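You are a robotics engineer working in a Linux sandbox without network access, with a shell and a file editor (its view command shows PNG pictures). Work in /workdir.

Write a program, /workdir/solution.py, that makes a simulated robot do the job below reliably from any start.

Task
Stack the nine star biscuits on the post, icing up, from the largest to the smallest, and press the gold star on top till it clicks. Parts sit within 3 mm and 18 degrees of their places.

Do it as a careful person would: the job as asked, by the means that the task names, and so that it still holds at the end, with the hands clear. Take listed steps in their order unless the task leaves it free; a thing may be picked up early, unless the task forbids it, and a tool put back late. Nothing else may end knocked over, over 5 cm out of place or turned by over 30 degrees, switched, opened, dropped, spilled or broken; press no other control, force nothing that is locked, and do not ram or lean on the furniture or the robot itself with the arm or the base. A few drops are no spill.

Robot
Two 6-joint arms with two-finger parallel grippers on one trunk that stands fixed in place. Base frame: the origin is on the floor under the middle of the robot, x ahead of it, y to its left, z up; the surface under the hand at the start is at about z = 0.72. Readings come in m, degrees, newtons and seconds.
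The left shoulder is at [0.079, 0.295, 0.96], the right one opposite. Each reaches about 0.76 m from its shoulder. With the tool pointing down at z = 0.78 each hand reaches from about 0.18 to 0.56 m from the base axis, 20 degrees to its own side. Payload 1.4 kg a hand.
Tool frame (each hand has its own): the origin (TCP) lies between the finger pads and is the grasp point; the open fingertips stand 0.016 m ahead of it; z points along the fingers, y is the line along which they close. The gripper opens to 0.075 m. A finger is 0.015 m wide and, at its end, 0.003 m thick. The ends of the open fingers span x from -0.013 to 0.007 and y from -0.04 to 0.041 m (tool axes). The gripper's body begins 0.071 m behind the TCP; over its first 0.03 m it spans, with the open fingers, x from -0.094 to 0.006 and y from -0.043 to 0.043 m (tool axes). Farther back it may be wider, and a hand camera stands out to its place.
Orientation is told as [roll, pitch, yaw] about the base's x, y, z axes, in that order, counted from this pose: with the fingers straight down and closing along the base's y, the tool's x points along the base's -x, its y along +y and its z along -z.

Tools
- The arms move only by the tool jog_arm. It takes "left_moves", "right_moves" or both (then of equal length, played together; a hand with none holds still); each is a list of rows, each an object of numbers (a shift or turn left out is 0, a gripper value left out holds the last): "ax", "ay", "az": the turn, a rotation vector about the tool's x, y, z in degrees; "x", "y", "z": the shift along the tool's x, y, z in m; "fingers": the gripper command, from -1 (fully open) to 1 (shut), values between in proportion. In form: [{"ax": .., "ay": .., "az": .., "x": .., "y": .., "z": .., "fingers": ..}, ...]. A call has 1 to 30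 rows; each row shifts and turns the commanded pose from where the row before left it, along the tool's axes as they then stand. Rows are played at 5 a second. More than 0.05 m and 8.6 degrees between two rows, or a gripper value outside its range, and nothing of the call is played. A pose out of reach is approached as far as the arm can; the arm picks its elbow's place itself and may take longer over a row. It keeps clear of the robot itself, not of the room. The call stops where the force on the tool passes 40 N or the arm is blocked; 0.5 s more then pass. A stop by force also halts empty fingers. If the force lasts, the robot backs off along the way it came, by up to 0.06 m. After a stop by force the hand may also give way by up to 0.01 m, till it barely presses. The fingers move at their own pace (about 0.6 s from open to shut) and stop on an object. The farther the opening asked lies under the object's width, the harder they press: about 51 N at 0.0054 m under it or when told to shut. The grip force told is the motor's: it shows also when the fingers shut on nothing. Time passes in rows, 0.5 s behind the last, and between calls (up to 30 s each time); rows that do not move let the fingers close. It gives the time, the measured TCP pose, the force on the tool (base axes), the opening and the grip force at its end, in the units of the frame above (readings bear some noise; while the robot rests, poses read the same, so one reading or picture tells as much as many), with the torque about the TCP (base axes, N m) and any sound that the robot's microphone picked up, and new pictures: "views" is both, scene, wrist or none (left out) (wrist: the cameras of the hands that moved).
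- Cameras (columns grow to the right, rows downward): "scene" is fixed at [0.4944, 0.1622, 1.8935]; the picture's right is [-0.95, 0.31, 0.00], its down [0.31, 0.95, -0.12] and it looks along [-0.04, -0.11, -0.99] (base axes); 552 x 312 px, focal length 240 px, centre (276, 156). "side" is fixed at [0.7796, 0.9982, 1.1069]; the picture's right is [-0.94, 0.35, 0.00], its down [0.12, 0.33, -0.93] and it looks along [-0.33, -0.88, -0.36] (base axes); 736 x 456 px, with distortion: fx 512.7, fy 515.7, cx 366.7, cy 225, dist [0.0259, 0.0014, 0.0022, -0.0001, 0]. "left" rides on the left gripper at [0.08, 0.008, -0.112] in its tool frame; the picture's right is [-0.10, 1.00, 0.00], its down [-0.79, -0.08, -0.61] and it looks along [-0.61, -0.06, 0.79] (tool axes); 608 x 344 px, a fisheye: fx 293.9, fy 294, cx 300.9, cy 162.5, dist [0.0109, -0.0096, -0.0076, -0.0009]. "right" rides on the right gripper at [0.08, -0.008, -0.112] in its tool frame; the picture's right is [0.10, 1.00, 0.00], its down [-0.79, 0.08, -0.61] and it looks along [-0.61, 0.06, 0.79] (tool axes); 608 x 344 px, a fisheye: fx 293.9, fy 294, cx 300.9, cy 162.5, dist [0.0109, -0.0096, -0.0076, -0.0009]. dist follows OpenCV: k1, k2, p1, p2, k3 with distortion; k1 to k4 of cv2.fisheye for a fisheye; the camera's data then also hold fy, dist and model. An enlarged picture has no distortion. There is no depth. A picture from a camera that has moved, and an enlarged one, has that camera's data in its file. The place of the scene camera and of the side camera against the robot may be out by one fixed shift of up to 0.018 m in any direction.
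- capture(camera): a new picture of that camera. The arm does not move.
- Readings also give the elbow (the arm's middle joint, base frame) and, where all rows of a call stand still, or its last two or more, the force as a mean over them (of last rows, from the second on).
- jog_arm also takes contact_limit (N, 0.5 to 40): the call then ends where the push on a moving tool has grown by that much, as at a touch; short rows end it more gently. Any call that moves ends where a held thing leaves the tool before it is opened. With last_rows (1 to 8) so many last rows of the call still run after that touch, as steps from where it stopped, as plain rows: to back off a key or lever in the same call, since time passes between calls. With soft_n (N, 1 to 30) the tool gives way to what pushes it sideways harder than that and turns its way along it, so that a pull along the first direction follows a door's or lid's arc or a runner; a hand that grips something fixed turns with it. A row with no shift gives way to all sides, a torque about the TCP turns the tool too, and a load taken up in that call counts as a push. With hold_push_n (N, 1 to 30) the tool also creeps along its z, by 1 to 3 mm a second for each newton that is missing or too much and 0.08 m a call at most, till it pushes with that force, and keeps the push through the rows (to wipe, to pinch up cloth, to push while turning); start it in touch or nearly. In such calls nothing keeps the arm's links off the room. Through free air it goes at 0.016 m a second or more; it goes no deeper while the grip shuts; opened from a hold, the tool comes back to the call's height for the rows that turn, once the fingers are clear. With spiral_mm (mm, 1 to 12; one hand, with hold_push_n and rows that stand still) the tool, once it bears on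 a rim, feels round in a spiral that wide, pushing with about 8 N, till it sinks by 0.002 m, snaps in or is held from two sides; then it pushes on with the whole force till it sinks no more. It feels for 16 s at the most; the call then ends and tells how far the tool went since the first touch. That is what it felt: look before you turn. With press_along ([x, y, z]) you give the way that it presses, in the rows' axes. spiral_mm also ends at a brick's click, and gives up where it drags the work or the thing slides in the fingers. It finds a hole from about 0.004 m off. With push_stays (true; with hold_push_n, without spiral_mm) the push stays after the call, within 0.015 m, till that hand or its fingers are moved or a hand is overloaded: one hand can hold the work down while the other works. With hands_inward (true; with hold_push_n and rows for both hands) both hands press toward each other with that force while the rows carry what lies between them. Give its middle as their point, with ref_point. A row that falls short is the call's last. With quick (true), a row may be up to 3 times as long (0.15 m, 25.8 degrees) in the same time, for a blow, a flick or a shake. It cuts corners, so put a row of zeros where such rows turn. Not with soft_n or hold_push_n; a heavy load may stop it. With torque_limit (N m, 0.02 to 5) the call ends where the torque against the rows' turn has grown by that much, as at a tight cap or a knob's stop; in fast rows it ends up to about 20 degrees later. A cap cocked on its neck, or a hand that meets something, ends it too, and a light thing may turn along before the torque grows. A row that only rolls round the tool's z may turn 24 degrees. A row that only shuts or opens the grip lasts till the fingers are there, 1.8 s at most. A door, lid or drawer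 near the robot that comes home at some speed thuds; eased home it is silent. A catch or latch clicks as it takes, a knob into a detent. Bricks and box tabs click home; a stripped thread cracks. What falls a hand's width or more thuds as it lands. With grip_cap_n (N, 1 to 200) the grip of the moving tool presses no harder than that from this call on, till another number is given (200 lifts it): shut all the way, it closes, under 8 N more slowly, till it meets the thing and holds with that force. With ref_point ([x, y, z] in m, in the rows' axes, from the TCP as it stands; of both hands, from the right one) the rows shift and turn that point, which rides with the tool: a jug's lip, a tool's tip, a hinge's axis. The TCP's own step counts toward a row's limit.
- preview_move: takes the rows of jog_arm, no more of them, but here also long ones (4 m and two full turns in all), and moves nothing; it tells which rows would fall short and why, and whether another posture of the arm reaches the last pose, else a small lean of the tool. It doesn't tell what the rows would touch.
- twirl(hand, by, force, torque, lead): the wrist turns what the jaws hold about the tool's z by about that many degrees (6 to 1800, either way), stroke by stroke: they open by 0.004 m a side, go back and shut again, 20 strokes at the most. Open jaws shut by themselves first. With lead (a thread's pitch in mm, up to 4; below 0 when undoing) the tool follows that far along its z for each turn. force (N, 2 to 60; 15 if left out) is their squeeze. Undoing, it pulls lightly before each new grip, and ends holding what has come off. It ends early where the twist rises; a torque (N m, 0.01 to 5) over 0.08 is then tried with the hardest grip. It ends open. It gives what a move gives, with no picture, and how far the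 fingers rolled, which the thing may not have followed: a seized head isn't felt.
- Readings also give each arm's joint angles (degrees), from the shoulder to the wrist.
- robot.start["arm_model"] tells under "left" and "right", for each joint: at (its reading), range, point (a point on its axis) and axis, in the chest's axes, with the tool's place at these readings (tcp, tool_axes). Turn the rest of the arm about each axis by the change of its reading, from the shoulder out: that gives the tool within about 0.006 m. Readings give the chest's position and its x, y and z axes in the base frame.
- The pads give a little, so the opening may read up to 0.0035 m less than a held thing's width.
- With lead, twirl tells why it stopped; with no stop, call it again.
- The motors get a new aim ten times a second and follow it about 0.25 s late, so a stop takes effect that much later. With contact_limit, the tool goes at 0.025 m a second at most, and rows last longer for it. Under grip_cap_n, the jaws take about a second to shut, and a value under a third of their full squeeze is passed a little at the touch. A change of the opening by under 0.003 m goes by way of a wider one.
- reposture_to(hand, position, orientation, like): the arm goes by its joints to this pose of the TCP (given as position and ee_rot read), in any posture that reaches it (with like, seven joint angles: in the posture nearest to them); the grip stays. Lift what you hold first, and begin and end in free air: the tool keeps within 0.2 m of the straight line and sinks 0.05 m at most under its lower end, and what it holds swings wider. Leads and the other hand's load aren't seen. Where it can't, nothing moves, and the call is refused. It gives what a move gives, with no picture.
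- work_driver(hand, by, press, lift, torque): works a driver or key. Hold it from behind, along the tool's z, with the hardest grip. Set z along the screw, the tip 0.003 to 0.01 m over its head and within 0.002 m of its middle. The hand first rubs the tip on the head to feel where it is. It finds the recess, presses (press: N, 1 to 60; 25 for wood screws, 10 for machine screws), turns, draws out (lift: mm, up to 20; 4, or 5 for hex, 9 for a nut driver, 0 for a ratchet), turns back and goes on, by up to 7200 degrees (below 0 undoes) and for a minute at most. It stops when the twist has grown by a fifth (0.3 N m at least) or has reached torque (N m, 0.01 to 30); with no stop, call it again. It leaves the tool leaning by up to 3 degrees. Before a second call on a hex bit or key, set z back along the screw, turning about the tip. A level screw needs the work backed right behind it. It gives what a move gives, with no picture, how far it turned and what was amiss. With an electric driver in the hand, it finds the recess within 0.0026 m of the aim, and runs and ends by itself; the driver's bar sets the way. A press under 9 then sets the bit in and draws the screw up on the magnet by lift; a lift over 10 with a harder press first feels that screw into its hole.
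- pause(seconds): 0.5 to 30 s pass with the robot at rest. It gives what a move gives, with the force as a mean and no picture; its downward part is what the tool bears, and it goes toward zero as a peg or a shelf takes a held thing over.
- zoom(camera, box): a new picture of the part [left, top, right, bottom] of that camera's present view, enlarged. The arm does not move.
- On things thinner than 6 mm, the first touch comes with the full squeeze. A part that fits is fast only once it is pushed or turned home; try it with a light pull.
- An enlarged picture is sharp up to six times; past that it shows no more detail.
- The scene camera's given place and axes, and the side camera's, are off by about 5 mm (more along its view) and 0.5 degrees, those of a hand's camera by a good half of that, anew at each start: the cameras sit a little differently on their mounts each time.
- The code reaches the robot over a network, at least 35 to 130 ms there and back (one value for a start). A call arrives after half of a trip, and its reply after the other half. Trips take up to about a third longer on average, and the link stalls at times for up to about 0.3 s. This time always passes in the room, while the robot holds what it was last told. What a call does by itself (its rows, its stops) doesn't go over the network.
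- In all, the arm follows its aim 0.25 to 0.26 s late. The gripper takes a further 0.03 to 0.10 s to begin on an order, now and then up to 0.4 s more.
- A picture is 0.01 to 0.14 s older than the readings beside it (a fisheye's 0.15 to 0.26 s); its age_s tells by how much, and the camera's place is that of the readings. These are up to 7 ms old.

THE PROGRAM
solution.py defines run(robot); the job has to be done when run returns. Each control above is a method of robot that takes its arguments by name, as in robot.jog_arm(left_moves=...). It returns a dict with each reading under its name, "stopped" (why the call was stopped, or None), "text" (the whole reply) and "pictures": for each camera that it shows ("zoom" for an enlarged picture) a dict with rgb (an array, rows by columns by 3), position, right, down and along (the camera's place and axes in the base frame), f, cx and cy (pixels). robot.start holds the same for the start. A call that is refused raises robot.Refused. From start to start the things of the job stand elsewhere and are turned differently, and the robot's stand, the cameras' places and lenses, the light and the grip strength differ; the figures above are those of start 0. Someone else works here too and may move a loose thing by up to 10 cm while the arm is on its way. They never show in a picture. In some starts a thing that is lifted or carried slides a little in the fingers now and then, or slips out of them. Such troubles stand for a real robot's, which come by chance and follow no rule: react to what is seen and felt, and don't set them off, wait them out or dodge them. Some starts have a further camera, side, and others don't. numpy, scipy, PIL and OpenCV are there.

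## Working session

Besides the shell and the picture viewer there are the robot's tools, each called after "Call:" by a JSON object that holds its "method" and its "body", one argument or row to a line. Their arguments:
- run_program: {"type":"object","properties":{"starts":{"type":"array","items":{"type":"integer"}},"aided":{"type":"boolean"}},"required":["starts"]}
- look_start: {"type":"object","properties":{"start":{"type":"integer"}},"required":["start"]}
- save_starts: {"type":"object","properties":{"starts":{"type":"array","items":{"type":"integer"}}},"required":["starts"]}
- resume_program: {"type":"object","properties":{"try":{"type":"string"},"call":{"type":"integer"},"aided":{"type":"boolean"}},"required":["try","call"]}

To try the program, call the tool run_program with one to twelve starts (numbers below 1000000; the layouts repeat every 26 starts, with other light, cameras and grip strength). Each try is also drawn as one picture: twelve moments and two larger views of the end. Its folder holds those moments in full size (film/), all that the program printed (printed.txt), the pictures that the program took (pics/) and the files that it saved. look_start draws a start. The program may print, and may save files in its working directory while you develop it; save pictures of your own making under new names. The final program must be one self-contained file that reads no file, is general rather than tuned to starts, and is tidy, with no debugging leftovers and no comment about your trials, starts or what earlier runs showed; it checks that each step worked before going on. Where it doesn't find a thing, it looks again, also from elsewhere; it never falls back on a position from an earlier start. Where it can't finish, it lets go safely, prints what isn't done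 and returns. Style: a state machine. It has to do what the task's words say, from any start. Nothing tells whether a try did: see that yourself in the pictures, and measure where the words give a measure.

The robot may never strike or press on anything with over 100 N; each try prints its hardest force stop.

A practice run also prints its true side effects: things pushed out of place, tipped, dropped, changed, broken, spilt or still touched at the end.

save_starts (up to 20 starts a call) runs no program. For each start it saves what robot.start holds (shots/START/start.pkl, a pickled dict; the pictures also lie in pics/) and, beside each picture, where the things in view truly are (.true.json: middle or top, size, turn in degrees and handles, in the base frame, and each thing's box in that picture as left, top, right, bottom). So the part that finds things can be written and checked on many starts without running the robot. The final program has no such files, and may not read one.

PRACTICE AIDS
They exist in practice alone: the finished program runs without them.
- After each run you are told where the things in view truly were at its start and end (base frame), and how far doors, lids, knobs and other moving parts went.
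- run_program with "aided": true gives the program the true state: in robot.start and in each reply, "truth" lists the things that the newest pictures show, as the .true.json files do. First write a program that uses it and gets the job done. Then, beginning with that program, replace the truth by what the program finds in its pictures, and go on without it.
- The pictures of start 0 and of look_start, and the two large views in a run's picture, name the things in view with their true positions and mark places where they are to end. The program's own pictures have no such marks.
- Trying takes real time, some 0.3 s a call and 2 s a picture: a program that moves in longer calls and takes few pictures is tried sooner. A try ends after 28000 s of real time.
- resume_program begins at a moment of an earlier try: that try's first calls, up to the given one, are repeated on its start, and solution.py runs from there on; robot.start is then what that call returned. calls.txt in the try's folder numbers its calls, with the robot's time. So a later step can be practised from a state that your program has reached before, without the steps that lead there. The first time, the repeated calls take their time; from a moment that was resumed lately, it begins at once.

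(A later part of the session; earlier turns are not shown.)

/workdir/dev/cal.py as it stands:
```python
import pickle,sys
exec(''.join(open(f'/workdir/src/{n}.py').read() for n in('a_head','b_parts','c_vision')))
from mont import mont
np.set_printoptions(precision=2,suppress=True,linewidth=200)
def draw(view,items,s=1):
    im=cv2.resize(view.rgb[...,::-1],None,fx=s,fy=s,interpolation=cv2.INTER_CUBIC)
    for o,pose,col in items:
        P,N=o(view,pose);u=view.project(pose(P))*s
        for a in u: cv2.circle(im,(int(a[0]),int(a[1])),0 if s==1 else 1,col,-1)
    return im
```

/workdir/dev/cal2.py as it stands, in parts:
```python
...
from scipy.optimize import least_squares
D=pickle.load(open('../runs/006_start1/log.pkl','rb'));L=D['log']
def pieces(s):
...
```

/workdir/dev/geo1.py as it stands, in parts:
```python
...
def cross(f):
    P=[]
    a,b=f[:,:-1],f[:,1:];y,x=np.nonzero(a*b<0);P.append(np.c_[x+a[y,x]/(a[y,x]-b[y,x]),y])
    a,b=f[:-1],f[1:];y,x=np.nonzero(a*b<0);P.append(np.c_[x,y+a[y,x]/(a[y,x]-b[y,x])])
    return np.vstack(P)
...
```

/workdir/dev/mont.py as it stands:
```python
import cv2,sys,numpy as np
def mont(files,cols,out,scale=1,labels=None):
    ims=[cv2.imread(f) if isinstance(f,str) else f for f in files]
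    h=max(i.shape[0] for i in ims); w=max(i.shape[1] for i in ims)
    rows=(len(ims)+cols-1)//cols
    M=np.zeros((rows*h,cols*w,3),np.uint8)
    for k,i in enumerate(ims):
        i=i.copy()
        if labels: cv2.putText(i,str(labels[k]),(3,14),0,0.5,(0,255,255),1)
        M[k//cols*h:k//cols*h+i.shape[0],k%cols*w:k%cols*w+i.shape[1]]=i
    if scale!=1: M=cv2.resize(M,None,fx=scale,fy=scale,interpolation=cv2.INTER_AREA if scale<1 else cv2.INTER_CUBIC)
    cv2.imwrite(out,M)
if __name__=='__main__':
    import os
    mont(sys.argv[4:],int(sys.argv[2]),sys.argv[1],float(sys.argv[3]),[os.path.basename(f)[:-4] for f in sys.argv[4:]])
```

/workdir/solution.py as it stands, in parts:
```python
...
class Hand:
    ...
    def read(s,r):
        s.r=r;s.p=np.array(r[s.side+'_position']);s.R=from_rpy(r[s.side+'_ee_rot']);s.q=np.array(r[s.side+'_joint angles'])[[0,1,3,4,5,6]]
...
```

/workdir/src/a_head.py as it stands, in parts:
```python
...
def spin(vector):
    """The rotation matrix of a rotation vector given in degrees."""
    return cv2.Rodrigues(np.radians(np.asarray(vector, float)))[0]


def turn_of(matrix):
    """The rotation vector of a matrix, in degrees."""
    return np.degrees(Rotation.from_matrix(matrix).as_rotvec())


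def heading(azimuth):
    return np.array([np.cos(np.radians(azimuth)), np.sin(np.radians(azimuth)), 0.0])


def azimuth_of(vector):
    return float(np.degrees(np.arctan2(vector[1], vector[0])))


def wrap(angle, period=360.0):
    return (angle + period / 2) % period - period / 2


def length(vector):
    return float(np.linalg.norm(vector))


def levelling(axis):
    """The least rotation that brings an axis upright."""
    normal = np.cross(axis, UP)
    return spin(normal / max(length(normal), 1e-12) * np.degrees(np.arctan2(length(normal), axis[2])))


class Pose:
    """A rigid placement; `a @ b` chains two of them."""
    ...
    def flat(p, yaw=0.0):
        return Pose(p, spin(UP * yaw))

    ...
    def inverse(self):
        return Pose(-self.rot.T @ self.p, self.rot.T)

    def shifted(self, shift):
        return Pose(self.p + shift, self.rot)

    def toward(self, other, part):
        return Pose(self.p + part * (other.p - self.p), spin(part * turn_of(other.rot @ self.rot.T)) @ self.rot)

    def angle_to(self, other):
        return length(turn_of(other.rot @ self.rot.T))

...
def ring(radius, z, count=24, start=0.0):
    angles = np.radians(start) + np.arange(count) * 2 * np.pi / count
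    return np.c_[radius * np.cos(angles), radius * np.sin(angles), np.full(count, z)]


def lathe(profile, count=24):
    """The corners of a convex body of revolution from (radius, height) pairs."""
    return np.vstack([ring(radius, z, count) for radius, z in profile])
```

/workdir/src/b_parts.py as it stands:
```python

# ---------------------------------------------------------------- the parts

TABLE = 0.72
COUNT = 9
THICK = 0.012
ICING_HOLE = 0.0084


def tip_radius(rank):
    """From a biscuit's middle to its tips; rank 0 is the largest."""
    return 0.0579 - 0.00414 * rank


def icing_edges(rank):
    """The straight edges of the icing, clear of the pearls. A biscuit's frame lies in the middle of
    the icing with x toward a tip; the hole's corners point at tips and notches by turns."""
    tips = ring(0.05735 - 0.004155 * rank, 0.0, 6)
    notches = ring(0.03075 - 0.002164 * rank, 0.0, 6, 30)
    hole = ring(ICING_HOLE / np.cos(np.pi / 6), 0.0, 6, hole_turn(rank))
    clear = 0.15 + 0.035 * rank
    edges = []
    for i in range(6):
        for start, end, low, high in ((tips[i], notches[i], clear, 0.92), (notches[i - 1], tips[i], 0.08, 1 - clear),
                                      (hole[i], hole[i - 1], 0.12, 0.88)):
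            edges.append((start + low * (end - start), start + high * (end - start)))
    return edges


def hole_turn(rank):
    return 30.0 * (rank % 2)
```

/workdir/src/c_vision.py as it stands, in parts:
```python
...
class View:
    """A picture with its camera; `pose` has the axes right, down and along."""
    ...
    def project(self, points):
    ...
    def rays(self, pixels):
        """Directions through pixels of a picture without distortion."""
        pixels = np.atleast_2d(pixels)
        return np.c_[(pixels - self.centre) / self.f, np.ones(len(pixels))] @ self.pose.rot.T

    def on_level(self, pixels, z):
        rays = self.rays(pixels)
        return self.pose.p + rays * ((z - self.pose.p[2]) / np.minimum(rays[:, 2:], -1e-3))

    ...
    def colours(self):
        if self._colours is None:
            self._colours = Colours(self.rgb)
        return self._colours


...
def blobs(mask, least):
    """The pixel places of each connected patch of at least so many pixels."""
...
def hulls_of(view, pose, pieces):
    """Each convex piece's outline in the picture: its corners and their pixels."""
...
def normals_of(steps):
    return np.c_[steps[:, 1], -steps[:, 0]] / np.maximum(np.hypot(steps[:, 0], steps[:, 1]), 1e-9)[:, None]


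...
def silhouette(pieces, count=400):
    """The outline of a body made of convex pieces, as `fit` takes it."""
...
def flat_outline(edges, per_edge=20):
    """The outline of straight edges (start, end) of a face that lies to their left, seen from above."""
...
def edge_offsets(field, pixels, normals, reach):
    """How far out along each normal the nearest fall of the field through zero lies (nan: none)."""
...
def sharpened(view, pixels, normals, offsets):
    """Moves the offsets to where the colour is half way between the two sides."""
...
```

View /workdir/dev/m.png

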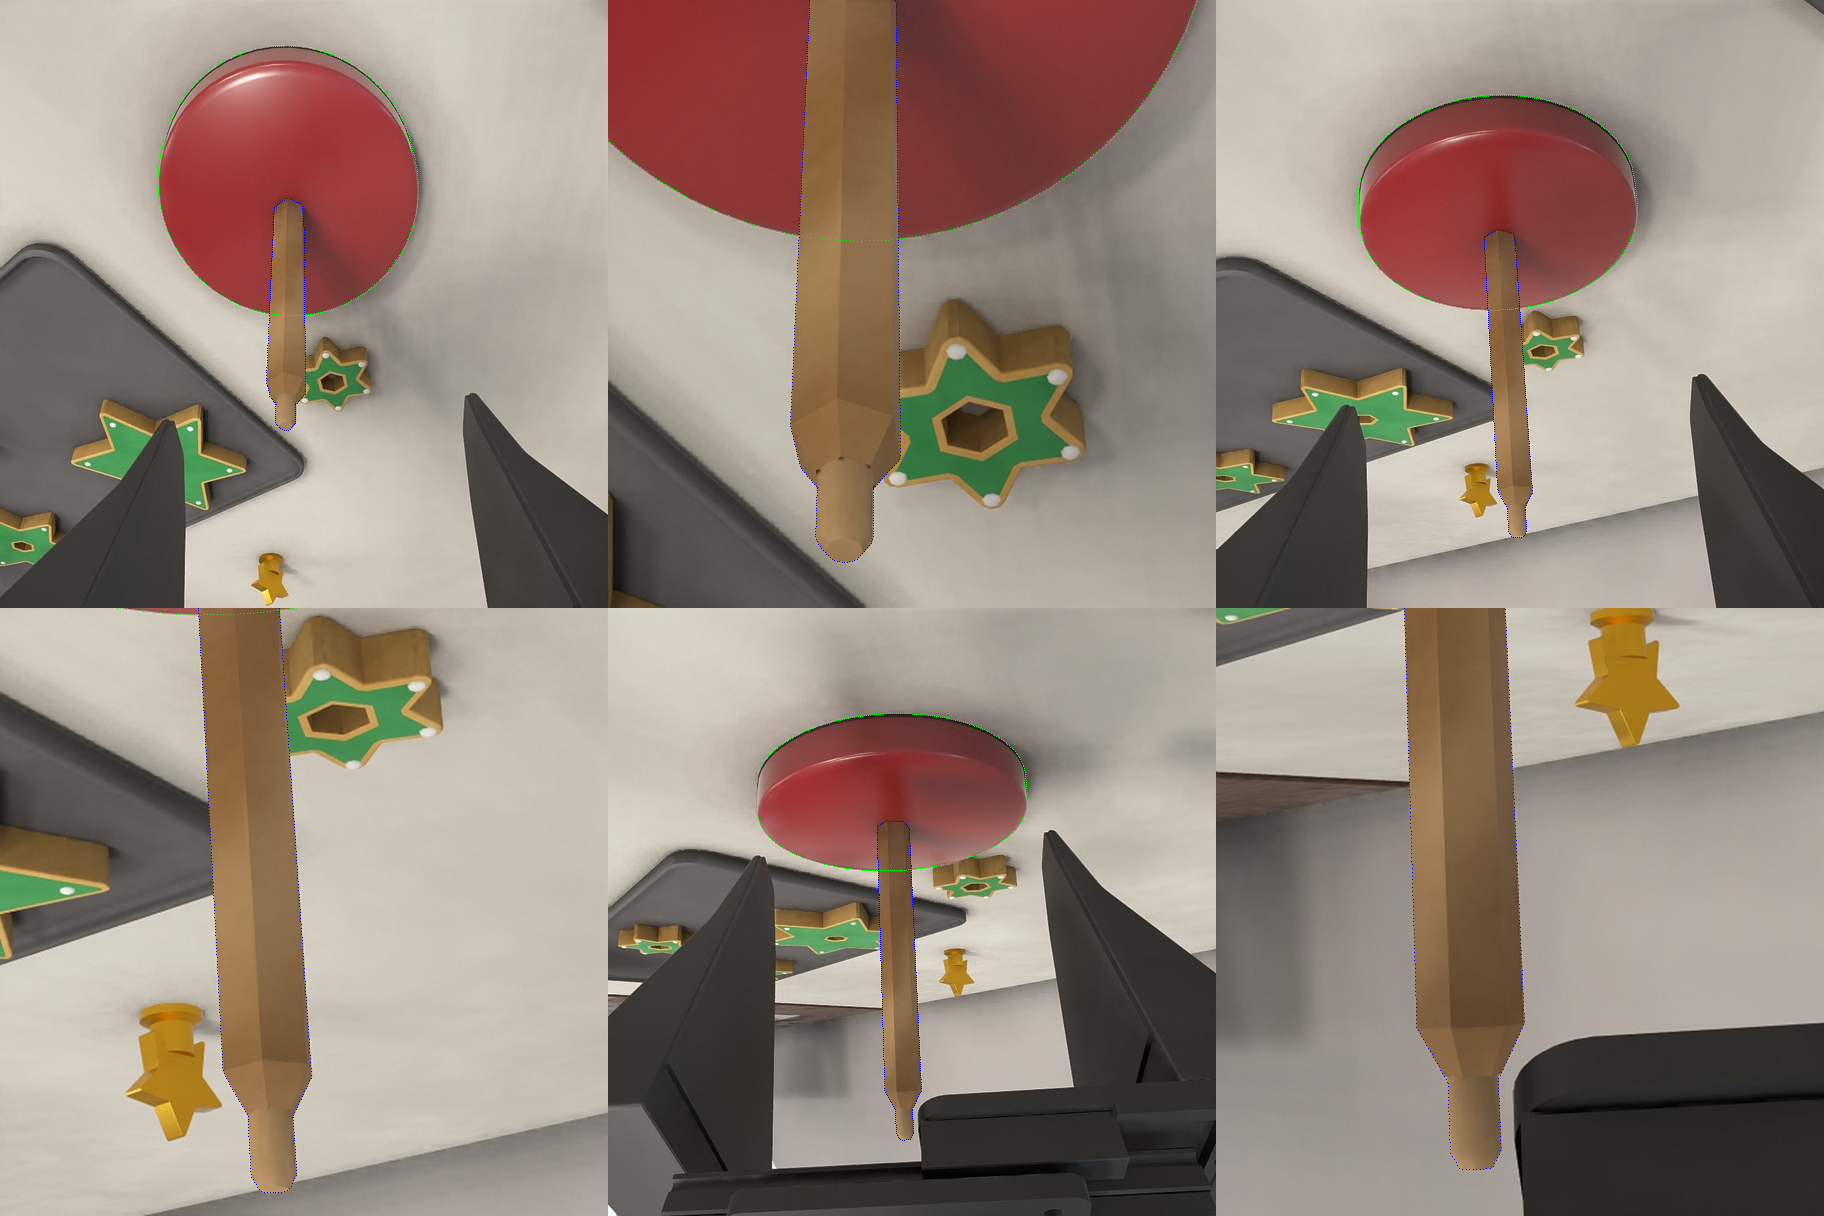

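```bash
cd /workdir/dev; cat > cal3.py <<'E'
from cal import *
import json
from scipy.optimize import least_squares
D=pickle.load(open('../runs/006_start1/log.pkl','rb'));L=D['log']
def pieces(s):
    Ro,ri,zc,t,rs,hs,hf,cut=s/1000
    out=[lathe([(0.011,0),(0.011,hf),(rs,hf+0.002)],32),lathe([(rs,0.001),(rs,hs)],24)]
    for i in range(5):
        a=np.radians(90+72*i);pol=lambda r,b:np.array([r*np.cos(b),r*np.sin(b)])
        T=pol(Ro,a);n1=pol(ri,a-np.pi/5);n2=pol(ri,a+np.pi/5);f=cut/length(T-n1)
        P=np.array([[0,0],n1,T+(n1-T)*f,T+(n2-T)*f,n2])
        out.append(np.vstack([np.c_[P[:,0],np.full(5,y),P[:,1]+zc] for y in(-t/2,t/2)]))
    return out
s=np.array([21,9.5,25,8,7.5,16,2.5,1.])
pic=json.load(open('../runs/004_start1/pics/002_zoom.json'));pic['rgb']=cv2.imread('../runs/004_start1/pics/002_zoom.png')[...,::-1].copy()
sets=[]
for p in [L[i]['pic'] for i in(18,19,20)]+[pic]:
    v=View(p);px=max(blobs(v.colours.gold>0,100),key=len);c=np.array([0.723,-0.191,0.741]);r=v.rays(px.mean(0))[0];c=v.pose.p+r/length(r)*length(c-v.pose.p)-[0,0,0.021]
    f=fit(v,[(silhouette(pieces(s)),v.colours.gold)],Pose.flat(c,8),[.02]*3+[3,3,10],(40,24,16,8,6,4));print(f.share,f.scatter,f.pose.yaw,(f.pose.p-[0.723,-0.191,0.72])*1000,turn_of(levelling(f.pose.rot[:,2])))
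    sets.append([v,f.pose])
def sdf(u,hulls):
    d=[]
    for _,c in hulls:
        n=normals_of(np.roll(c,-1,0)-c);d.append((u@n.T-(c*n).sum(1)).max(1))
    return np.min(d,0)
for reach in(14,8,4,3):
    pts=[]
    for v,pose in sets:
        P,N=silhouette(pieces(s),500)(v,pose);u=v.project(pose(P));off=sharpened(v,u,N,edge_offsets(v.colours.gold,u,N,reach));ok=np.isfinite(off);pts.append(u[ok]+off[ok,None]*N[ok])
    def res(x):
        r=[];pc=pieces(x[:8])
        for j,(v,pose) in enumerate(sets):
            d=x[8+6*j:14+6*j];p=Pose(pose.p+d[:3]/1000,spin(d[3:])@pose.rot);r.append(sdf(pts[j],hulls_of(v,p,pc)))
        r.append(turn_of(levelling(p.rot[:,2]))*3)
        return np.concatenate(r)
    o=least_squares(res,np.r_[s,np.zeros(6*len(sets))],loss='cauchy',f_scale=reach/6,max_nfev=25);s=o.x[:8]
    for j,t in enumerate(sets): d=o.x[8+6*j:14+6*j];t[1]=Pose(t[1].p+d[:3]/1000,spin(d[3:])@t[1].rot)
    print(s,np.median(abs(o.fun)),[round(t[1].yaw,1) for t in sets],np.ptp(np.vstack(pieces(s)),axis=0)*1000)
for t in sets: print((t[1].p-[0.723,-0.191,0.72])*1000,turn_of(levelling(t[1].rot[:,2])))
ims=[draw(t[0],[(silhouette(pieces(s)),t[1],(255,0,0))]) for t in sets]
mont(ims,4,'m.png',0.7)
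# finger tips in tool frame
for i in range(35,39):
    e=L[i];v=View(e['pic']);T=Pose(e['p'],e['R']);cam=T.inverse()@v.pose
    dark=(v.colours.light<62)&(np.abs(v.colours.red_ratio)<0.2);dark[:230]=0
    dark=ndimage.binary_opening(dark,np.ones((3,3)))
    tips=[]
    for b in blobs(dark,3000):
        top=b[b[:,1]<b[:,1].min()+3].mean(0);top[1]=b[:,1].min()-0.5;r=(v.rays(top)@T.rot)[0];tips.append(r)
    print(e['op'],cam.p*1000,[ (cam.p+r*(0.016-cam.p[2])/r[2])*1000 for r in tips])
print(cam.rot.T.round(4))
E
time python3 cal3.py
```

```text
0.6334841628959276 0.41489921416300035 11.420429086853854 [ 7.51 -0.06  0.52] [1.85 2.26 0.  ]
0.8045454545454546 0.4945043201816759 10.438481700663177 [4.76 0.47 1.3 ] [1.9  1.13 0.  ]
0.588495575221239 0.7336576477889594 9.831410431764676 [ 5.35 -0.36  3.02] [1.66 2.4  0.  ]
0.5238095238095238 0.7747684609109484 9.797492727921076 [-2.19 20.5  21.28] [1.2  0.29 0.  ]
[20.9  10.53 25.8   8.    7.54 16.4   3.15  1.18] 0.22768812336613564 [10.7, 10.3, 10.2, 9.3] [38.07 22.   45.64]
[21.   10.55 25.81  7.99  7.54 16.39  3.13  1.31] 0.18351111102901996 [10.5, 10.2, 10.3, 8.8] [38.06 22.   45.63]
[21.07 10.56 25.82  8.    7.54 16.39  3.13  1.39] 0.14305531961078088 [10.5, 10.2, 10.3, 8.6] [38.09 22.   45.65]
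[21.1  10.57 25.83  7.99  7.54 16.39  3.13  1.42] 0.1359169504565898 [10.5, 10.2, 10.4, 8.6] [38.1  22.   45.65]
[ 8.83  0.35 -0.38] [2.15 0.88 0.  ]
[6.9  0.32 0.09] [ 1.88 -0.13  0.  ]
[8.82 2.27 0.98] [2.06 2.13 0.  ]
[  3.63 -10.79  10.53] [ 0.09 -0.19  0.  ]
0.075 [  80.17    8.93 -111.6 ] [array([ 6.85, 40.07, 16.  ]), array([  7.  , -36.05,  16.  ])]
0.038 [  79.7     9.05 -111.63] [array([ 6.52, 22.31, 16.  ]), array([  6.26, -17.86,  16.  ])]
0.015 [  79.97    8.92 -111.71] [array([ 6.62, 11.06, 16.  ]), array([ 6.7 , -6.85, 16.  ])]
0.0 [  79.92    8.89 -111.81] [array([ 6.61,  2.08, 16.  ])]
[[-0.1   1.    0.  ]
 [-0.79 -0.08 -0.61]
 [-0.61 -0.06  0.79]]
real	0m6.169s
user	0m8.043s
sys	0m0.293s
```

View /workdir/dev/m.png

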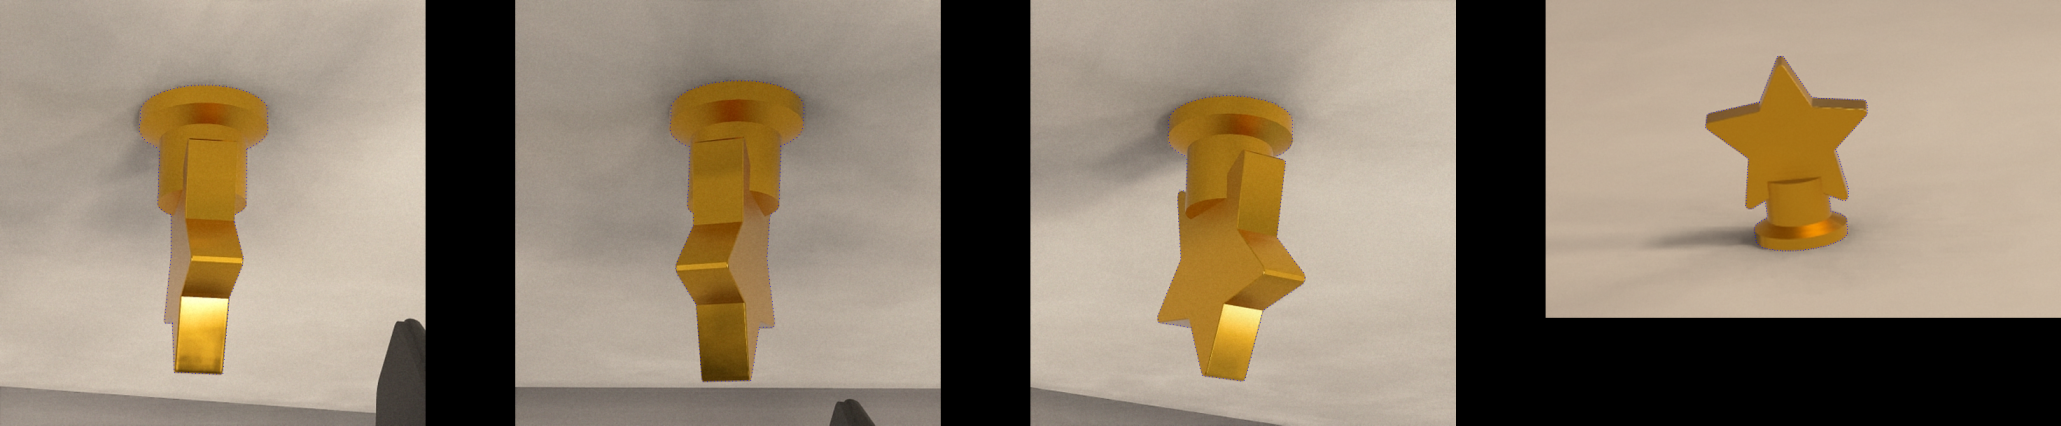

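```bash
cd /workdir/src; df -h /workdir | tail -1; cat >> b_parts.py <<'E'

def biscuit_shape(rank):
    """A biscuit's six points, each a convex piece."""
    radius = tip_radius(rank)
    notch = (0.56 * radius + 0.001) * heading(30)
    point = np.array([(0, 0), notch[:2], (radius - 0.0005, 0.0013), (radius - 0.0005, -0.0013), notch[:2] * (1, -1)])
    piece = np.vstack([np.c_[point, np.full(5, z)] for z in (0.0, -THICK)])
    return [Pose.flat((0, 0, 0), 60 * i)(piece) for i in range(6)]


def grip_width(rank):
    """Across the outer sides of two neighbouring points, which are all but parallel."""
    return tip_radius(rank) + 0.0015


# The stand's frame lies on the table with x toward a corner of the post.
BASE_RADIUS, BASE_TOP, POST_RADIUS, POST_SHOULDER, POST_TOP = 0.056, 0.0165, 0.0069, 0.1232, 0.14
BASE_SHAPE = [lathe([(BASE_RADIUS, 0.002), (BASE_RADIUS, 0.0124), (0.0546, 0.0156), (0.0514, 0.017)], 64)]


def post_shape(foot):
    """The part of the post above a height: shaft with taper, and pin."""
    return [np.vstack([ring(POST_RADIUS, min(foot, POST_SHOULDER), 6), ring(POST_RADIUS, POST_SHOULDER, 6), ring(0.0032, 0.13, 6)]),
            lathe([(0.0032, 0.13), (0.0032, 0.138), (0.002, POST_TOP)], 16)]


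def stack_top(count):
    """The height over the table of the stack with so many biscuits on it."""
    return BASE_TOP + count * THICK


# The gold star's frame lies under its socket with x along the plate.
STAR_MIDDLE, STAR_HEIGHT, STAR_THICK = 0.0258, 0.0456, 0.008


def gold_star_shape():
    pieces = [lathe([(0.011, 0.0), (0.011, 0.0031), (0.0075, 0.0051)], 32), lathe([(0.0075, 0.001), (0.0075, 0.0164)])]
    point = np.array([(0, 0), (0.0062, 0.0086), (0.0006, 0.0198), (-0.0006, 0.0198), (-0.0062, 0.0086)])
    piece = np.vstack([np.c_[point[:, 0], np.full(5, y), point[:, 1]] for y in (-STAR_THICK / 2, STAR_THICK / 2)])
    return pieces + [Pose(UP * STAR_MIDDLE, spin((0, 72 * i, 0)))(piece) for i in range(5)]


STAR_SHAPE = gold_star_shape()

E
cat > d_arm.py <<'E'

# ---------------------------------------------------------------- the arms

FULL_OPENING = 0.075
FINGERTIP = np.array([0.0068, 0.0, 0.016])
FINGERTIP_SPREAD = 0.0034


class Trouble(Exception):
    """A step did not work."""


def hand_pose(fingertips, azimuth, lean):
    """The tool's pose with its fingertips at a place, leaning forward from straight down."""
    rot = spin(UP * azimuth) @ spin((0, -lean, 0)) @ TOOL_DOWN
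    return Pose(fingertips - rot @ FINGERTIP, rot)


def finger_shape(opening):
    """The two fingers as convex pieces in the tool's frame."""
    blade = np.array([(0.007, 0, 0.016), (-0.004, 0, 0.016), (0.007, 0.003, 0.016), (-0.004, 0.003, 0.016),
                      (0.007, 0, -0.045), (-0.06, 0, -0.04), (0.007, 0.022, -0.045), (-0.06, 0.022, -0.04)])
    return [(blade + (0, opening / 2, 0)) * (1, sign, 1) for sign in (1, -1)]


class Chain:
    """An arm's joints, from the robot's own model of it."""

    def __init__(self, start, side):
        model = start["arm_model"][side]
        chest = Pose(start["chest position"], np.array(start["chest axes"]).T)
        self.used = [i for i, axis in enumerate(model["axis"]) if np.any(axis)]
        self.zero = np.array(model["at"])[self.used]
        self.low, self.high = np.array(model["range"])[self.used].T
        self.points = chest(np.array(model["point"])[self.used])
        axes = np.array(model["axis"])[self.used] @ chest.rot.T
        self.axes = axes / np.linalg.norm(axes, axis=1)[:, None]
        self.tool = chest @ Pose(model["tcp"], Rotation.from_matrix(np.array(model["tool_axes"]).T).as_matrix())
        self.shoulder = self.points[0]
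        upper, fore = self.points[2] - self.points[1], self.points[3] - self.points[2]
        self.straight = self.zero[2] - np.degrees(np.arctan2(np.cross(upper, fore) @ self.axes[2], upper @ fore))

    def forward(self, joints):
        """The tool's pose, and each joint's point and axis."""
        rot, shift, points, axes = np.eye(3), np.zeros(3), [], []
        for point, axis, angle in zip(self.points, self.axes, joints - self.zero):
            points.append(rot @ point + shift)
            axes.append(rot @ axis)
            rot = rot @ spin(axis * angle)
            shift = points[-1] - rot @ point
        return Pose(shift, rot) @ self.tool, np.array(points), np.array(axes)

    def solve(self, pose, joints=None):
        """The joint angles that give a pose with the elbow up, or None."""
        if joints is None:
            joints = np.array([0.0, 30.0, 90.0, 20.0, 90.0, 0.0])
            swing = azimuth_of(pose.p - self.shoulder) - azimuth_of(self.points[3] - self.shoulder)
            joints[0] = self.zero[0] + wrap(swing) * self.axes[0, 2]
        low = np.maximum(self.low + 2, [-180, -180, self.straight + 6, -180, 15, -180])
        high = np.minimum(self.high - 2, [180, 180, 180, 180, 165, 180])
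        for _ in range(25):
            now, points, axes = self.forward(joints)
            error = np.r_[pose.p - now.p, 0.2 * cv2.Rodrigues(pose.rot @ now.rot.T)[0][:, 0]]
            if np.abs(error).max() < 1e-4:
                return joints
            slopes = np.vstack([np.cross(axes, now.p - points).T, 0.2 * axes.T])
            step = np.degrees(np.linalg.solve(slopes.T @ slopes + 1e-5 * np.eye(6), slopes.T @ error))
            joints = np.clip(joints + step * min(1.0, 30 / np.abs(step).max()), low, high)
        return None

    def strain(self, joints):
        """A cost that grows as joints near their ends and the elbow straightens."""
        room = np.minimum(joints - self.low, self.high - joints)
        return float((np.maximum(0, 1 - room / 20) ** 2).sum() + max(0, (self.straight + 45 - joints[2]) / 25) ** 2
                     + ((joints[4] - 90) / 60) ** 2)


class Arm:
    """One arm. `pose` is the tool's pose as read, turned by the error that its camera last showed."""

    def __init__(self, robot, side):
        self.robot, self.side = robot, side
        self.sign = 1 if side == "left" else -1
        self.chain = Chain(robot.start, side)
        self.skew = np.eye(3)
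        self.sounds = ""
        self.note(robot.start)
        self.aim = self.reading
        self.lens = robot.start["pictures"][side]
        self.mount = self.reading.inverse() @ View(self.lens).pose

    def note(self, reply):
        def value(name):
            return np.array(reply[f"{self.side}_{name}"], float)
        self.reading = Pose(value("position"), Rotation.from_euler("xyz", value("ee_rot"), degrees=True).as_matrix() @ TOOL_DOWN)
        self.joints = value("joint angles")[self.chain.used]
        self.force = value("mean force" if f"{self.side}_mean force" in reply else "wrist_force")
        self.opening = float(value("opening"))
        self.sounds += " ".join(line for line in reply["text"].lower().splitlines() if "click" in line)
        self.reply = reply

    @property
    def pose(self):
        return Pose(self.reading.p, self.skew @ self.reading.rot)

    def as_read(self, pose):
        return Pose(pose.p, self.skew.T @ pose.rot)

    def solve(self, pose, joints=None):
        return self.chain.solve(self.as_read(pose), joints)

    def play(self, rows, **options):
        """Plays rows; tells why they stopped, if they did."""
        for first in range(0, len(rows), 30):
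            reply = self.robot.jog_arm(**{f"{self.side}_moves": rows[first:first + 30]}, **options)
            self.note(reply)
            if reply["stopped"]:
                self.aim = self.reading
                return reply["stopped"]
        return None

    def follow(self, aims, rest=1, **options):
        """Leads the commanded pose through poses that are given as they would be read."""
        rows = []
        for aim in aims:
            start = self.aim
            count = int(max(length(aim.p - start.p) / 0.045, start.angle_to(aim) / 8)) + 1
            for index in range(1, count + 1):
                between = start.toward(aim, index / count)
                step = self.aim.inverse() @ between
                rows.append(dict(zip(("x", "y", "z", "ax", "ay", "az"), map(float, (*step.p, *turn_of(step.rot))))))
                self.aim = between
        return self.play(rows + [{} for _ in range(rest)], **options)

    def slide(self, goal, speed=0.1, rest=1, lead=(0, 0, 0), **options):
        """Goes straight to a pose; `lead` is added to the command to make up for the arm's lag."""
        goal = self.as_read(goal).shifted(lead)
        count = int(max(length(goal.p - self.aim.p) / speed, self.aim.angle_to(goal) / 30) * 5) + 1
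        return self.follow([self.aim.toward(goal, (i + 1) / count) for i in range(count)], rest, **options)

    def settle(self, goal, within=0.001, tries=4, **options):
        """Closes the gap that friction leaves between the tool and a pose near by."""
        for _ in range(tries):
            gap = goal.p - self.reading.p
            if length(gap) < within and self.pose.angle_to(goal) < 0.8:
                break
            twist = self.as_read(goal).rot @ self.reading.rot.T
            if self.follow([Pose(self.aim.p + gap, twist @ self.aim.rot)], **options):
                break

    def set_opening(self, opening, **options):
        fingers = float(np.clip(1 - 2 * opening / FULL_OPENING, -1, 1))
        return self.play([{"fingers": fingers}, {}], **options)

    def look(self, point, radius):
        """An enlarged picture of a ball round a point, from the hand's camera."""
        camera = self.pose @ self.mount
        wide = View(self.lens, camera)
        half = max(45.0, wide.f * np.arctan(radius / length(point - camera.p)))
        middle = np.clip(wide.project(point)[0], 12, wide.size - 12)
        halves = np.minimum(half, np.minimum(middle, wide.size - middle))
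        box = np.round(np.r_[middle - halves, middle + halves]).astype(int).tolist()
        return View(self.robot.zoom(camera=self.side, box=box)["pictures"]["zoom"], camera)

    def fingers_in(self, view):
        return hulls_of(view, self.pose, finger_shape(self.opening))

    def level_by(self, seen, yaw=None):
        """Takes a thing that is known to stand level as the measure of the tool's turn; gives its pose anew."""
        in_tool = self.pose.inverse() @ seen
        twist = levelling(seen.rot[:, 2])
        if yaw is not None:
            twist = spin(UP * wrap(yaw - seen.yaw, 60)) @ twist
        self.skew = twist @ self.skew
        return self.pose @ in_tool

    def calibrate(self):
        """Finds where the camera truly sits on the hand, from the fingertips in its picture."""
        view = self.look(self.pose(FINGERTIP), 0.06)
        light = view.colours.light
        rays = []
        for sign in (1, -1):
            expected = view.project(self.pose(FINGERTIP + (0, sign * (self.opening + FINGERTIP_SPREAD) / 2, 0)))[0]
            left, top = np.maximum(np.round(expected - 50).astype(int), 0)
            patch = light[top:top + 130, left:left + 100]
            dark, bright = np.percentile(patch[-25:], 5), np.median(patch[:15])
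            finger = [blob for blob in blobs(patch < (dark + bright) / 2, 200) if blob[:, 1].max() > len(patch) - 1]
            if len(finger) != 1 or finger[0][:, 1].min() < 2 or bright < 1.8 * dark:
                return False
            highest = finger[0][:, 1].min()
            tip = finger[0][finger[0][:, 1] < highest + 3, 0].mean() + left, highest + top - 0.5
            rays.append(view.rays(tip)[0] @ self.pose.rot)
        rays = [ray / ray[2] for ray in rays]
        depth = (self.opening + FINGERTIP_SPREAD) / (rays[0][1] - rays[1][1])
        place = FINGERTIP - depth * (rays[0] + rays[1]) / 2
        if length(place - self.mount.p) > 0.015:
            return False
        self.mount = Pose(place, self.mount.rot)
        return True

E
cat > e_see.py <<'E'

# ---------------------------------------------------------------- finding the parts

COARSE, FINE = (24, 16, 10, 6, 4, 3), (10, 6, 4, 3)


def star_moments(view, pixels, z):
    """Middle, yaw and area of a star-shaped patch of a picture that lies level at a height."""
    points = view.on_level(pixels, z)
    depths = (points - view.pose.p) @ view.pose.rot[:, 2]
    areas = depths ** 3 / (view.f ** 2 * abs(view.pose.p[2] - z))
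    middle = np.average(points, axis=0, weights=areas)
    around = (points - middle)[:, :2] @ [1, 1j]
    sixfold = np.sum(areas * around ** 6 / (np.abs(around) ** 3 + 1e-12))
    return middle, np.degrees(np.angle(sixfold)) / 6, areas.sum()


def fit_icing(view, rank, guess, reaches=COARSE, hidden=(), sway=(0.02, 0.02, 0.02, 8, 8, 10)):
    return fit(view, [(flat_outline(icing_edges(rank)), view.colours.green)], guess, sway, reaches, hidden)


def find_biscuit(view, rank, guess, hidden=()):
    """The biscuit of a rank, icing up, at or near a guess; None if it isn't there."""
    best = fit_icing(view, rank, guess, hidden=hidden)
    if best.share < 0.85:
        expected = view.project(guess.p)[0]
        patches = sorted(blobs(view.colours.green > 0, 400), key=lambda pixels: length(pixels.mean(axis=0) - expected))
        for pixels in patches[:3]:
            middle, yaw, _ = star_moments(view, pixels, guess.p[2])
            for turn in (wrap(yaw - guess.yaw, 60), 0.0):
                other = fit_icing(view, rank, Pose(middle, spin(UP * turn) @ guess.rot), (40, *COARSE), hidden)
                best = max(best, other, key=lambda result: result.share)
    return best if best.share > 0.7 and best.points > 120 else None

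E
cat > ../dev/build.sh <<'E'
#!/bin/bash
# build.sh [extra files]: joins the sources (and any dev extras) into solution.py
cd /workdir; cat src/[a-z]_*.py "$@" > solution.py; python3 -c "import ast;ast.parse(open('/workdir/solution.py').read())"
E
chmod +x ../dev/build.sh
cat > ../dev/e3.py <<'E'
np.set_printoptions(precision=1,suppress=True,linewidth=200)
def st(a,tag):
    print(f"{tag:10s} t={a.reply['t']} p={a.reading.p*1000} lag={(a.reading.p-a.aim.p)*1000} F={a.force} op={a.opening} g={a.reply[a.side+'_finger_force']} stop={a.reply['stopped']}",[k+':'+str(v) for k,v in a.reply.items() if not k.startswith(('left','right','chest')) and k not in('t','text','truth','pictures','stopped')])
def rel(a,b):
    d=a.inverse()@b;return f'{d.p*1000} {turn_of(d.rot)}'
def run(robot):
    T=robot.start['truth'];B=sorted([t for t in T if 'iced' in t['name']],key=lambda t:-max(t['size'][:2]))
    S=np.array([t for t in T if 'stand' in t['name']][0]['centre'])*[1,1,0]+UP*0.72
    L,R=Arm(robot,'left'),Arm(robot,'right')
    L.slide(hand_pose(np.array([0.10,0.55,0.97]),80,10),0.2);st(L,'park')
    a=R
    a.slide(hand_pose(np.array([0.42,-0.2,0.9]),15,40),0.2,2);m=a.mount.p;print('cal',a.calibrate(),(a.mount.p-m)*1000)
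    k=0;b=B[0];bis=Pose.flat([*b['centre'][:2],b['foot_top_z'][1]],b['yaw'])
    az=bis.yaw+30+60*round((17-bis.yaw-30)/60);d=0.28*tip_radius(k)+0.012
    grasp=Pose.flat(bis.p,az).inverse()@hand_pose(bis.p-d*heading(az)-UP*0.010,az,40)
    def frame(bis): return Pose.flat(bis.p,bis.yaw+30+60*round((az-bis.yaw-30)/60))
    a.set_opening(grip_width(k)+0.014)
    for up in(0.06,0.016,0.016,0,0):
        g=(frame(bis)@grasp).shifted(UP*up);a.slide(g,0.1 if up else 0.03,1,lead=a.aim.p-a.reading.p if up<0.05 else (0,0,0));st(a,'moved');a.settle(g);st(a,'settled')
        v=a.look(bis.p,0.075);f=find_biscuit(v,k,bis,a.fingers_in(v));old=bis;bis=a.level_by(f.pose,b['yaw'])
        print('   look',up,f.share,f.scatter,'shift',(bis.p-old.p)*1000,'skew',turn_of(a.skew),'hand off',rel(frame(bis)@grasp,a.pose))
    robot.zoom(camera='side',box=[230,180,310,235])
    held=a.pose.inverse()@bis
    a.set_opening(0,grip_cap_n=30);st(a,'closed');a.play([{},{}]);st(a,'closed')
    a.slide(a.pose.shifted(UP*0.04),0.06,2);st(a,'lifted')
    v=a.look(a.pose(held.p),0.07);f=find_biscuit(v,k,a.pose@held,a.fingers_in(v));print('held',f.share,f.scatter,rel(a.pose@held,f.pose));held=a.pose.inverse()@f.pose
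    stand=Pose.flat(S,30);yaw=(a.pose@held).yaw;paz=az
    turn=wrap(30-yaw,60);turn+=60*round((40-az-turn)/60);print('place az',az+turn)
    def over(stand,z): return Pose.flat(stand(UP*z),yaw+turn+wrap(stand.yaw-30,60))@held.inverse()
    a.slide(Pose(a.pose.p*[1,1,0]+[-0.05,0,0.9],a.pose.rot),0.15,0)
    for i in range(3):
        g=over(stand,POST_TOP+THICK+0.018);a.slide(g,0.15,1,lead=a.aim.p-a.reading.p if i else (0,0,0));a.settle(g);st(a,'hover')
        v=a.look(stand(UP*0.085),0.105);hid=a.fingers_in(v)
        f=find_biscuit(v,k,a.pose@held,hid);print('held',f.share,f.scatter,rel(a.pose@held,f.pose));held=a.pose.inverse()@f.pose
        hid+=hulls_of(v,f.pose,biscuit_shape(k))
        f=fit(v,[(silhouette(BASE_SHAPE),v.colours.red)],stand,[.02]*3+[4,4,.01],(60,40,*COARSE),hid)
        f=fit(v,[(silhouette(BASE_SHAPE),v.colours.red),(silhouette(post_shape(0.017)),v.colours.baked)],f.pose,[.02]*3+[4,4,3],COARSE,hid)
        old=stand;stand=a.level_by(f.pose);print('   stand',f.share,f.scatter,(stand.p-old.p)*1000,stand.yaw,turn_of(a.skew),'biscuit',rel(stand,a.pose@held))
    lead=a.aim.p-a.reading.p
    for z in(0.145,0.135,0.125,0.11,0.09,0.07,0.05,0.035,0.028):
        a.slide(over(stand,z),0.025,2,lead=lead,contact_limit=6);st(a,f'z {z}');print('      ',(a.pose@held).p*1000-stand.p*1000)
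        if z in(0.135,0.09,0.035): robot.zoom(camera='side',box=[230,120,390,270]);a.look(a.pose(held.p),0.07)
    a.slide(over(stand,0.02),0.025,2,lead=lead,contact_limit=6);st(a,'seat');a.play([{},{}]);st(a,'rest')
    for dy in(0.002,0.004,0.006,0):
        a.slide(over(stand,0.031).shifted([0,dy,0]),0.025,3,lead=lead);st(a,f'dy {dy}')
    for dy in(0.004,0.008,0):
        a.slide(over(stand,0.031).shifted([dy,0,0]),0.025,3,lead=lead);st(a,f'dx {dy}')
    a.set_opening(grip_width(k)+0.012);st(a,'open')
    a.slide(a.pose.shifted(-0.04*heading(az+turn)+UP*0.03),0.06,2);st(a,'back')
    robot.zoom(camera='side',box=[230,120,390,270]);a.look(stand(UP*0.07),0.1)
    for z in(0.004,0.002,0,-0.002,-0.004,-0.006,-0.008,-0.010,-0.012):
        if z==0.004: a.slide(hand_pose(stand.p-0.11*heading(50)+UP*0.05,50,40),0.1)
        a.slide(hand_pose(stand.p-0.11*heading(50)+UP*z,50,40),0.02,3);st(a,f'table {z}')
    a.slide(a.pose.shifted(UP*0.05))
E
../dev/build.sh dev/e3.py
```

```text
/dev/vda        252G  1.6G   80G   2% /
```

Call:
{"method": "run_program", "body": {
  "starts": [1],
  "aided": true
}}

```text
start 1: the program crashed; ended at 29 s after 27 calls; force stops 0; side effects: star biscuit1 broken; bit~0/7 is still touched; picture: runs/007_start1/film.png
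truly, at the start (base frame, m): iced star biscuit middle [0.557, -0.151, 0.73], turned -72.0 degrees; iced star biscuit middle [0.325, 0.44, 0.73], turned -9.0 degrees; iced star biscuit middle [0.482, 0.269, 0.73], turned -49.0 degrees; iced star biscuit middle [0.561, -0.319, 0.73], turned 8.0 degrees; iced star biscuit middle [0.239, -0.338, 0.726], turned 147.0 degrees; iced star biscuit middle [0.359, 0.312, 0.73], turned -45.0 degrees; iced star biscuit middle [0.446, 0.391, 0.73], turned -42.0 degrees; iced star biscuit middle [0.456, -0.241, 0.73], turned -69.0 degrees; iced star biscuit middle [0.567, -0.015, 0.726], turned 95.0 degrees; gold star finial middle [0.723, -0.191, 0.743], turned -172.0 degrees; baking sheet middle [0.406, 0.344, 0.724], turned -68.0 degrees; biscuit tree stand middle [0.47, 0.03, 0.79], turned -90.0 degrees; baking sheet middle [0.518, -0.265, 0.724], turned -91.0 degrees
truly, at the end (base frame, m): iced star biscuit middle [-3.35, 4.8, -59.994], turned -71.0 degrees; iced star biscuit middle [0.325, 0.44, 0.73], turned -9.0 degrees; iced star biscuit middle [0.482, 0.269, 0.73], turned -49.0 degrees; iced star biscuit middle [0.561, -0.319, 0.73], turned 8.0 degrees; iced star biscuit middle [0.239, -0.338, 0.726], turned 147.0 degrees; iced star biscuit middle [0.359, 0.312, 0.73], turned -45.0 degrees; iced star biscuit middle [0.446, 0.391, 0.73], turned -42.0 degrees; iced star biscuit middle [0.456, -0.241, 0.73], turned -69.0 degrees; iced star biscuit middle [0.567, -0.015, 0.726], turned 95.0 degrees; gold star finial middle [0.723, -0.191, 0.743], turned -172.0 degrees; baking sheet middle [0.518, -0.265, 0.724], turned -91.0 degrees; biscuit tree stand middle [0.47, 0.03, 0.79], turned -90.0 degrees; baking sheet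 middle [0.406, 0.344, 0.724], turned -68.0 degrees
666667 0.07404409468546902 shift [2.6 3.3 1.1] skew [ 1.5  1.  -2.8] hand off [-33.8  -1.9 -46.7] [0.4 0.8 3.1]
moved      t=15.5 p=[ 528.6 -159.2  762.3] lag=[ 1.8 -2.3  1.9] F=[ 0.3  0.5 -0.2] op=0.075 g=0.0 stop=None []
settled    t=18.5 p=[ 527.6 -157.8  759.3] lag=[1.2 0.2 1.3] F=[-0.1  0.   0. ] op=0.075 g=0.0 stop=None []
   look 0.016 0.9787234042553191 0.09533795498034436 shift [-0.1 -0.2 -0.4] skew [ 1.6  1.2 -2.7] hand off [-10.2   0.5 -12.3] [-0.  -0.  -0.1]
moved      t=19.7 p=[ 528.  -158.1  759.4] lag=[1.4 0.3 1.4] F=[0.5 0.4 0. ] op=0.075 g=0.1 stop=None []
settled    t=19.7 p=[ 528.  -158.1  759.4] lag=[1.4 0.3 1.4] F=[0.5 0.4 0. ] op=0.075 g=0.1 stop=None []
   look 0.016 0.972809667673716 0.08905185244049107 shift [ 0.2 -0.4 -0. ] skew [ 1.5  1.1 -2.7] hand off [-10.5   0.5 -12.2] [-0.  -0.2 -0.1]
moved      t=21.2 p=[ 527.6 -158.8  744. ] lag=[1.  0.1 2.2] F=[ 0.  -0.3  0.1] op=0.075 g=0.1 stop=None []
settled    t=21.2 p=[ 527.6 -158.8  744. ] lag=[1.  0.1 2.2] F=[ 0.  -0.3  0.1] op=0.075 g=0.1 stop=None []
   look 0 0.9595015576323987 0.15147693594823863 shift [-0.2 -0.6 -0.3] skew [ 1.5  1.3 -2.6] hand off [-0.6  0.5 -0.8] [-0.  -0.  -0.2]
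moved      t=22.4 p=[ 528.6 -158.2  743.5] lag=[1.8 1.2 2.6] F=[ 0.4 -0.2  0.2] op=0.075 g=0.1 stop=None []
settled    t=23.4 p=[ 528.  -159.5  743.4] lag=[2.  0.9 3. ] F=[-0.4  1.2 -0.4] op=0.075 g=0.1 stop=None []
   look 0 0.9561128526645768 0.15098118887354417 shift [-0.1 -0.8  0.1] skew [ 1.5  1.3 -2.5] hand off [-0.6  0.4  0.1] [-0.1 -0.3 -0.2]
closed     t=25.9 p=[ 527.2 -159.8  742.5] lag=[1.2 0.6 2.1] F=[-0.1  0.1  0. ] op=0.0467 g=27.1 stop=None ['heard:crash']
closed     t=26.9 p=[ 527.2 -159.8  742.5] lag=[1.2 0.6 2.1] F=[-0.3 -0.3  0.6] op=0.0467 g=26.5 stop=None []
lifted     t=28.7 p=[ 523.5 -160.   776.9] lag=[-3.7 -0.2 -5.6] F=[-0.1  0.  -0.9] op=0.0467 g=27.1 stop=None []
Traceback (most recent call last):
  File "solution.py", line 644, in run
    v=a.look(a.pose(held.p),0.07);f=find_biscuit(v,k,a.pose@held,a.fingers_in(v));print('held',f.share,f.scatter,rel(a.pose@held,f.pose));held=a.pose.inverse()@f.pose
                                                                                               ^^^^^^^
AttributeError: 'NoneType' object has no attribute 'share'
```

```bash
cd /workdir; d=$(ls -d runs/* | tail -1); echo $d; cut -c1-200 $d/printed.txt | head -48; cd $d/pics;  python3 /workdir/dev/mont.py /workdir/dev/m.png 5 0.52 $(ls *zoom*.png)
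```

```text
runs/007_start1
park       t=3.6 p=[100.3 551.4 987.6] lag=[-0.4 -2.5  0.7] F=[-0.9  0.6  0. ] op=0.075 g=0.2 stop=None []
cal True [ 2.7 -0.6 -4.3]
moved      t=10.0 p=[ 524.  -164.4  802.9] lag=[-1.3 -3.1  0.3] F=[-1.1  0.  -0.3] op=0.075 g=0.0 stop=None []
settled    t=14.0 p=[ 524.6 -161.1  801.2] lag=[ 1.1 -1.2 -0.7] F=[-0.6  0.1  0.1] op=0.075 g=0.1 stop=None []
   look 0.06 0.9916666666666667 0.07404409468546902 shift [2.6 3.3 1.1] skew [ 1.5  1.  -2.8] hand off [-33.8  -1.9 -46.7] [0.4 0.8 3.1]
moved      t=15.5 p=[ 528.6 -159.2  762.3] lag=[ 1.8 -2.3  1.9] F=[ 0.3  0.5 -0.2] op=0.075 g=0.0 stop=None []
settled    t=18.5 p=[ 527.6 -157.8  759.3] lag=[1.2 0.2 1.3] F=[-0.1  0.   0. ] op=0.075 g=0.0 stop=None []
   look 0.016 0.9787234042553191 0.09533795498034436 shift [-0.1 -0.2 -0.4] skew [ 1.6  1.2 -2.7] hand off [-10.2   0.5 -12.3] [-0.  -0.  -0.1]
moved      t=19.7 p=[ 528.  -158.1  759.4] lag=[1.4 0.3 1.4] F=[0.5 0.4 0. ] op=0.075 g=0.1 stop=None []
settled    t=19.7 p=[ 528.  -158.1  759.4] lag=[1.4 0.3 1.4] F=[0.5 0.4 0. ] op=0.075 g=0.1 stop=None []
   look 0.016 0.972809667673716 0.08905185244049107 shift [ 0.2 -0.4 -0. ] skew [ 1.5  1.1 -2.7] hand off [-10.5   0.5 -12.2] [-0.  -0.2 -0.1]
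moved      t=21.2 p=[ 527.6 -158.8  744. ] lag=[1.  0.1 2.2] F=[ 0.  -0.3  0.1] op=0.075 g=0.1 stop=None []
settled    t=21.2 p=[ 527.6 -158.8  744. ] lag=[1.  0.1 2.2] F=[ 0.  -0.3  0.1] op=0.075 g=0.1 stop=None []
   look 0 0.9595015576323987 0.15147693594823863 shift [-0.2 -0.6 -0.3] skew [ 1.5  1.3 -2.6] hand off [-0.6  0.5 -0.8] [-0.  -0.  -0.2]
moved      t=22.4 p=[ 528.6 -158.2  743.5] lag=[1.8 1.2 2.6] F=[ 0.4 -0.2  0.2] op=0.075 g=0.1 stop=None []
settled    t=23.4 p=[ 528.  -159.5  743.4] lag=[2.  0.9 3. ] F=[-0.4  1.2 -0.4] op=0.075 g=0.1 stop=None []
   look 0 0.9561128526645768 0.15098118887354417 shift [-0.1 -0.8  0.1] skew [ 1.5  1.3 -2.5] hand off [-0.6  0.4  0.1] [-0.1 -0.3 -0.2]
closed     t=25.9 p=[ 527.2 -159.8  742.5] lag=[1.2 0.6 2.1] F=[-0.1  0.1  0. ] op=0.0467 g=27.1 stop=None ['heard:crash']
closed     t=26.9 p=[ 527.2 -159.8  742.5] lag=[1.2 0.6 2.1] F=[-0.3 -0.3  0.6] op=0.0467 g=26.5 stop=None []
lifted     t=28.7 p=[ 523.5 -160.   776.9] lag=[-3.7 -0.2 -5.6] F=[-0.1  0.  -0.9] op=0.0467 g=27.1 stop=None []
Traceback (most recent call last):
  File "solution.py", line 644, in run
    v=a.look(a.pose(held.p),0.07);f=find_biscuit(v,k,a.pose@held,a.fingers_in(v));print('held',f.share,f.scatter,rel(a.pose@held,f.pose));held=a.pose.inverse()@f.pose
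                                                                                               ^^^^^^^
AttributeError: 'NoneType' object has no attribute 'share'
```

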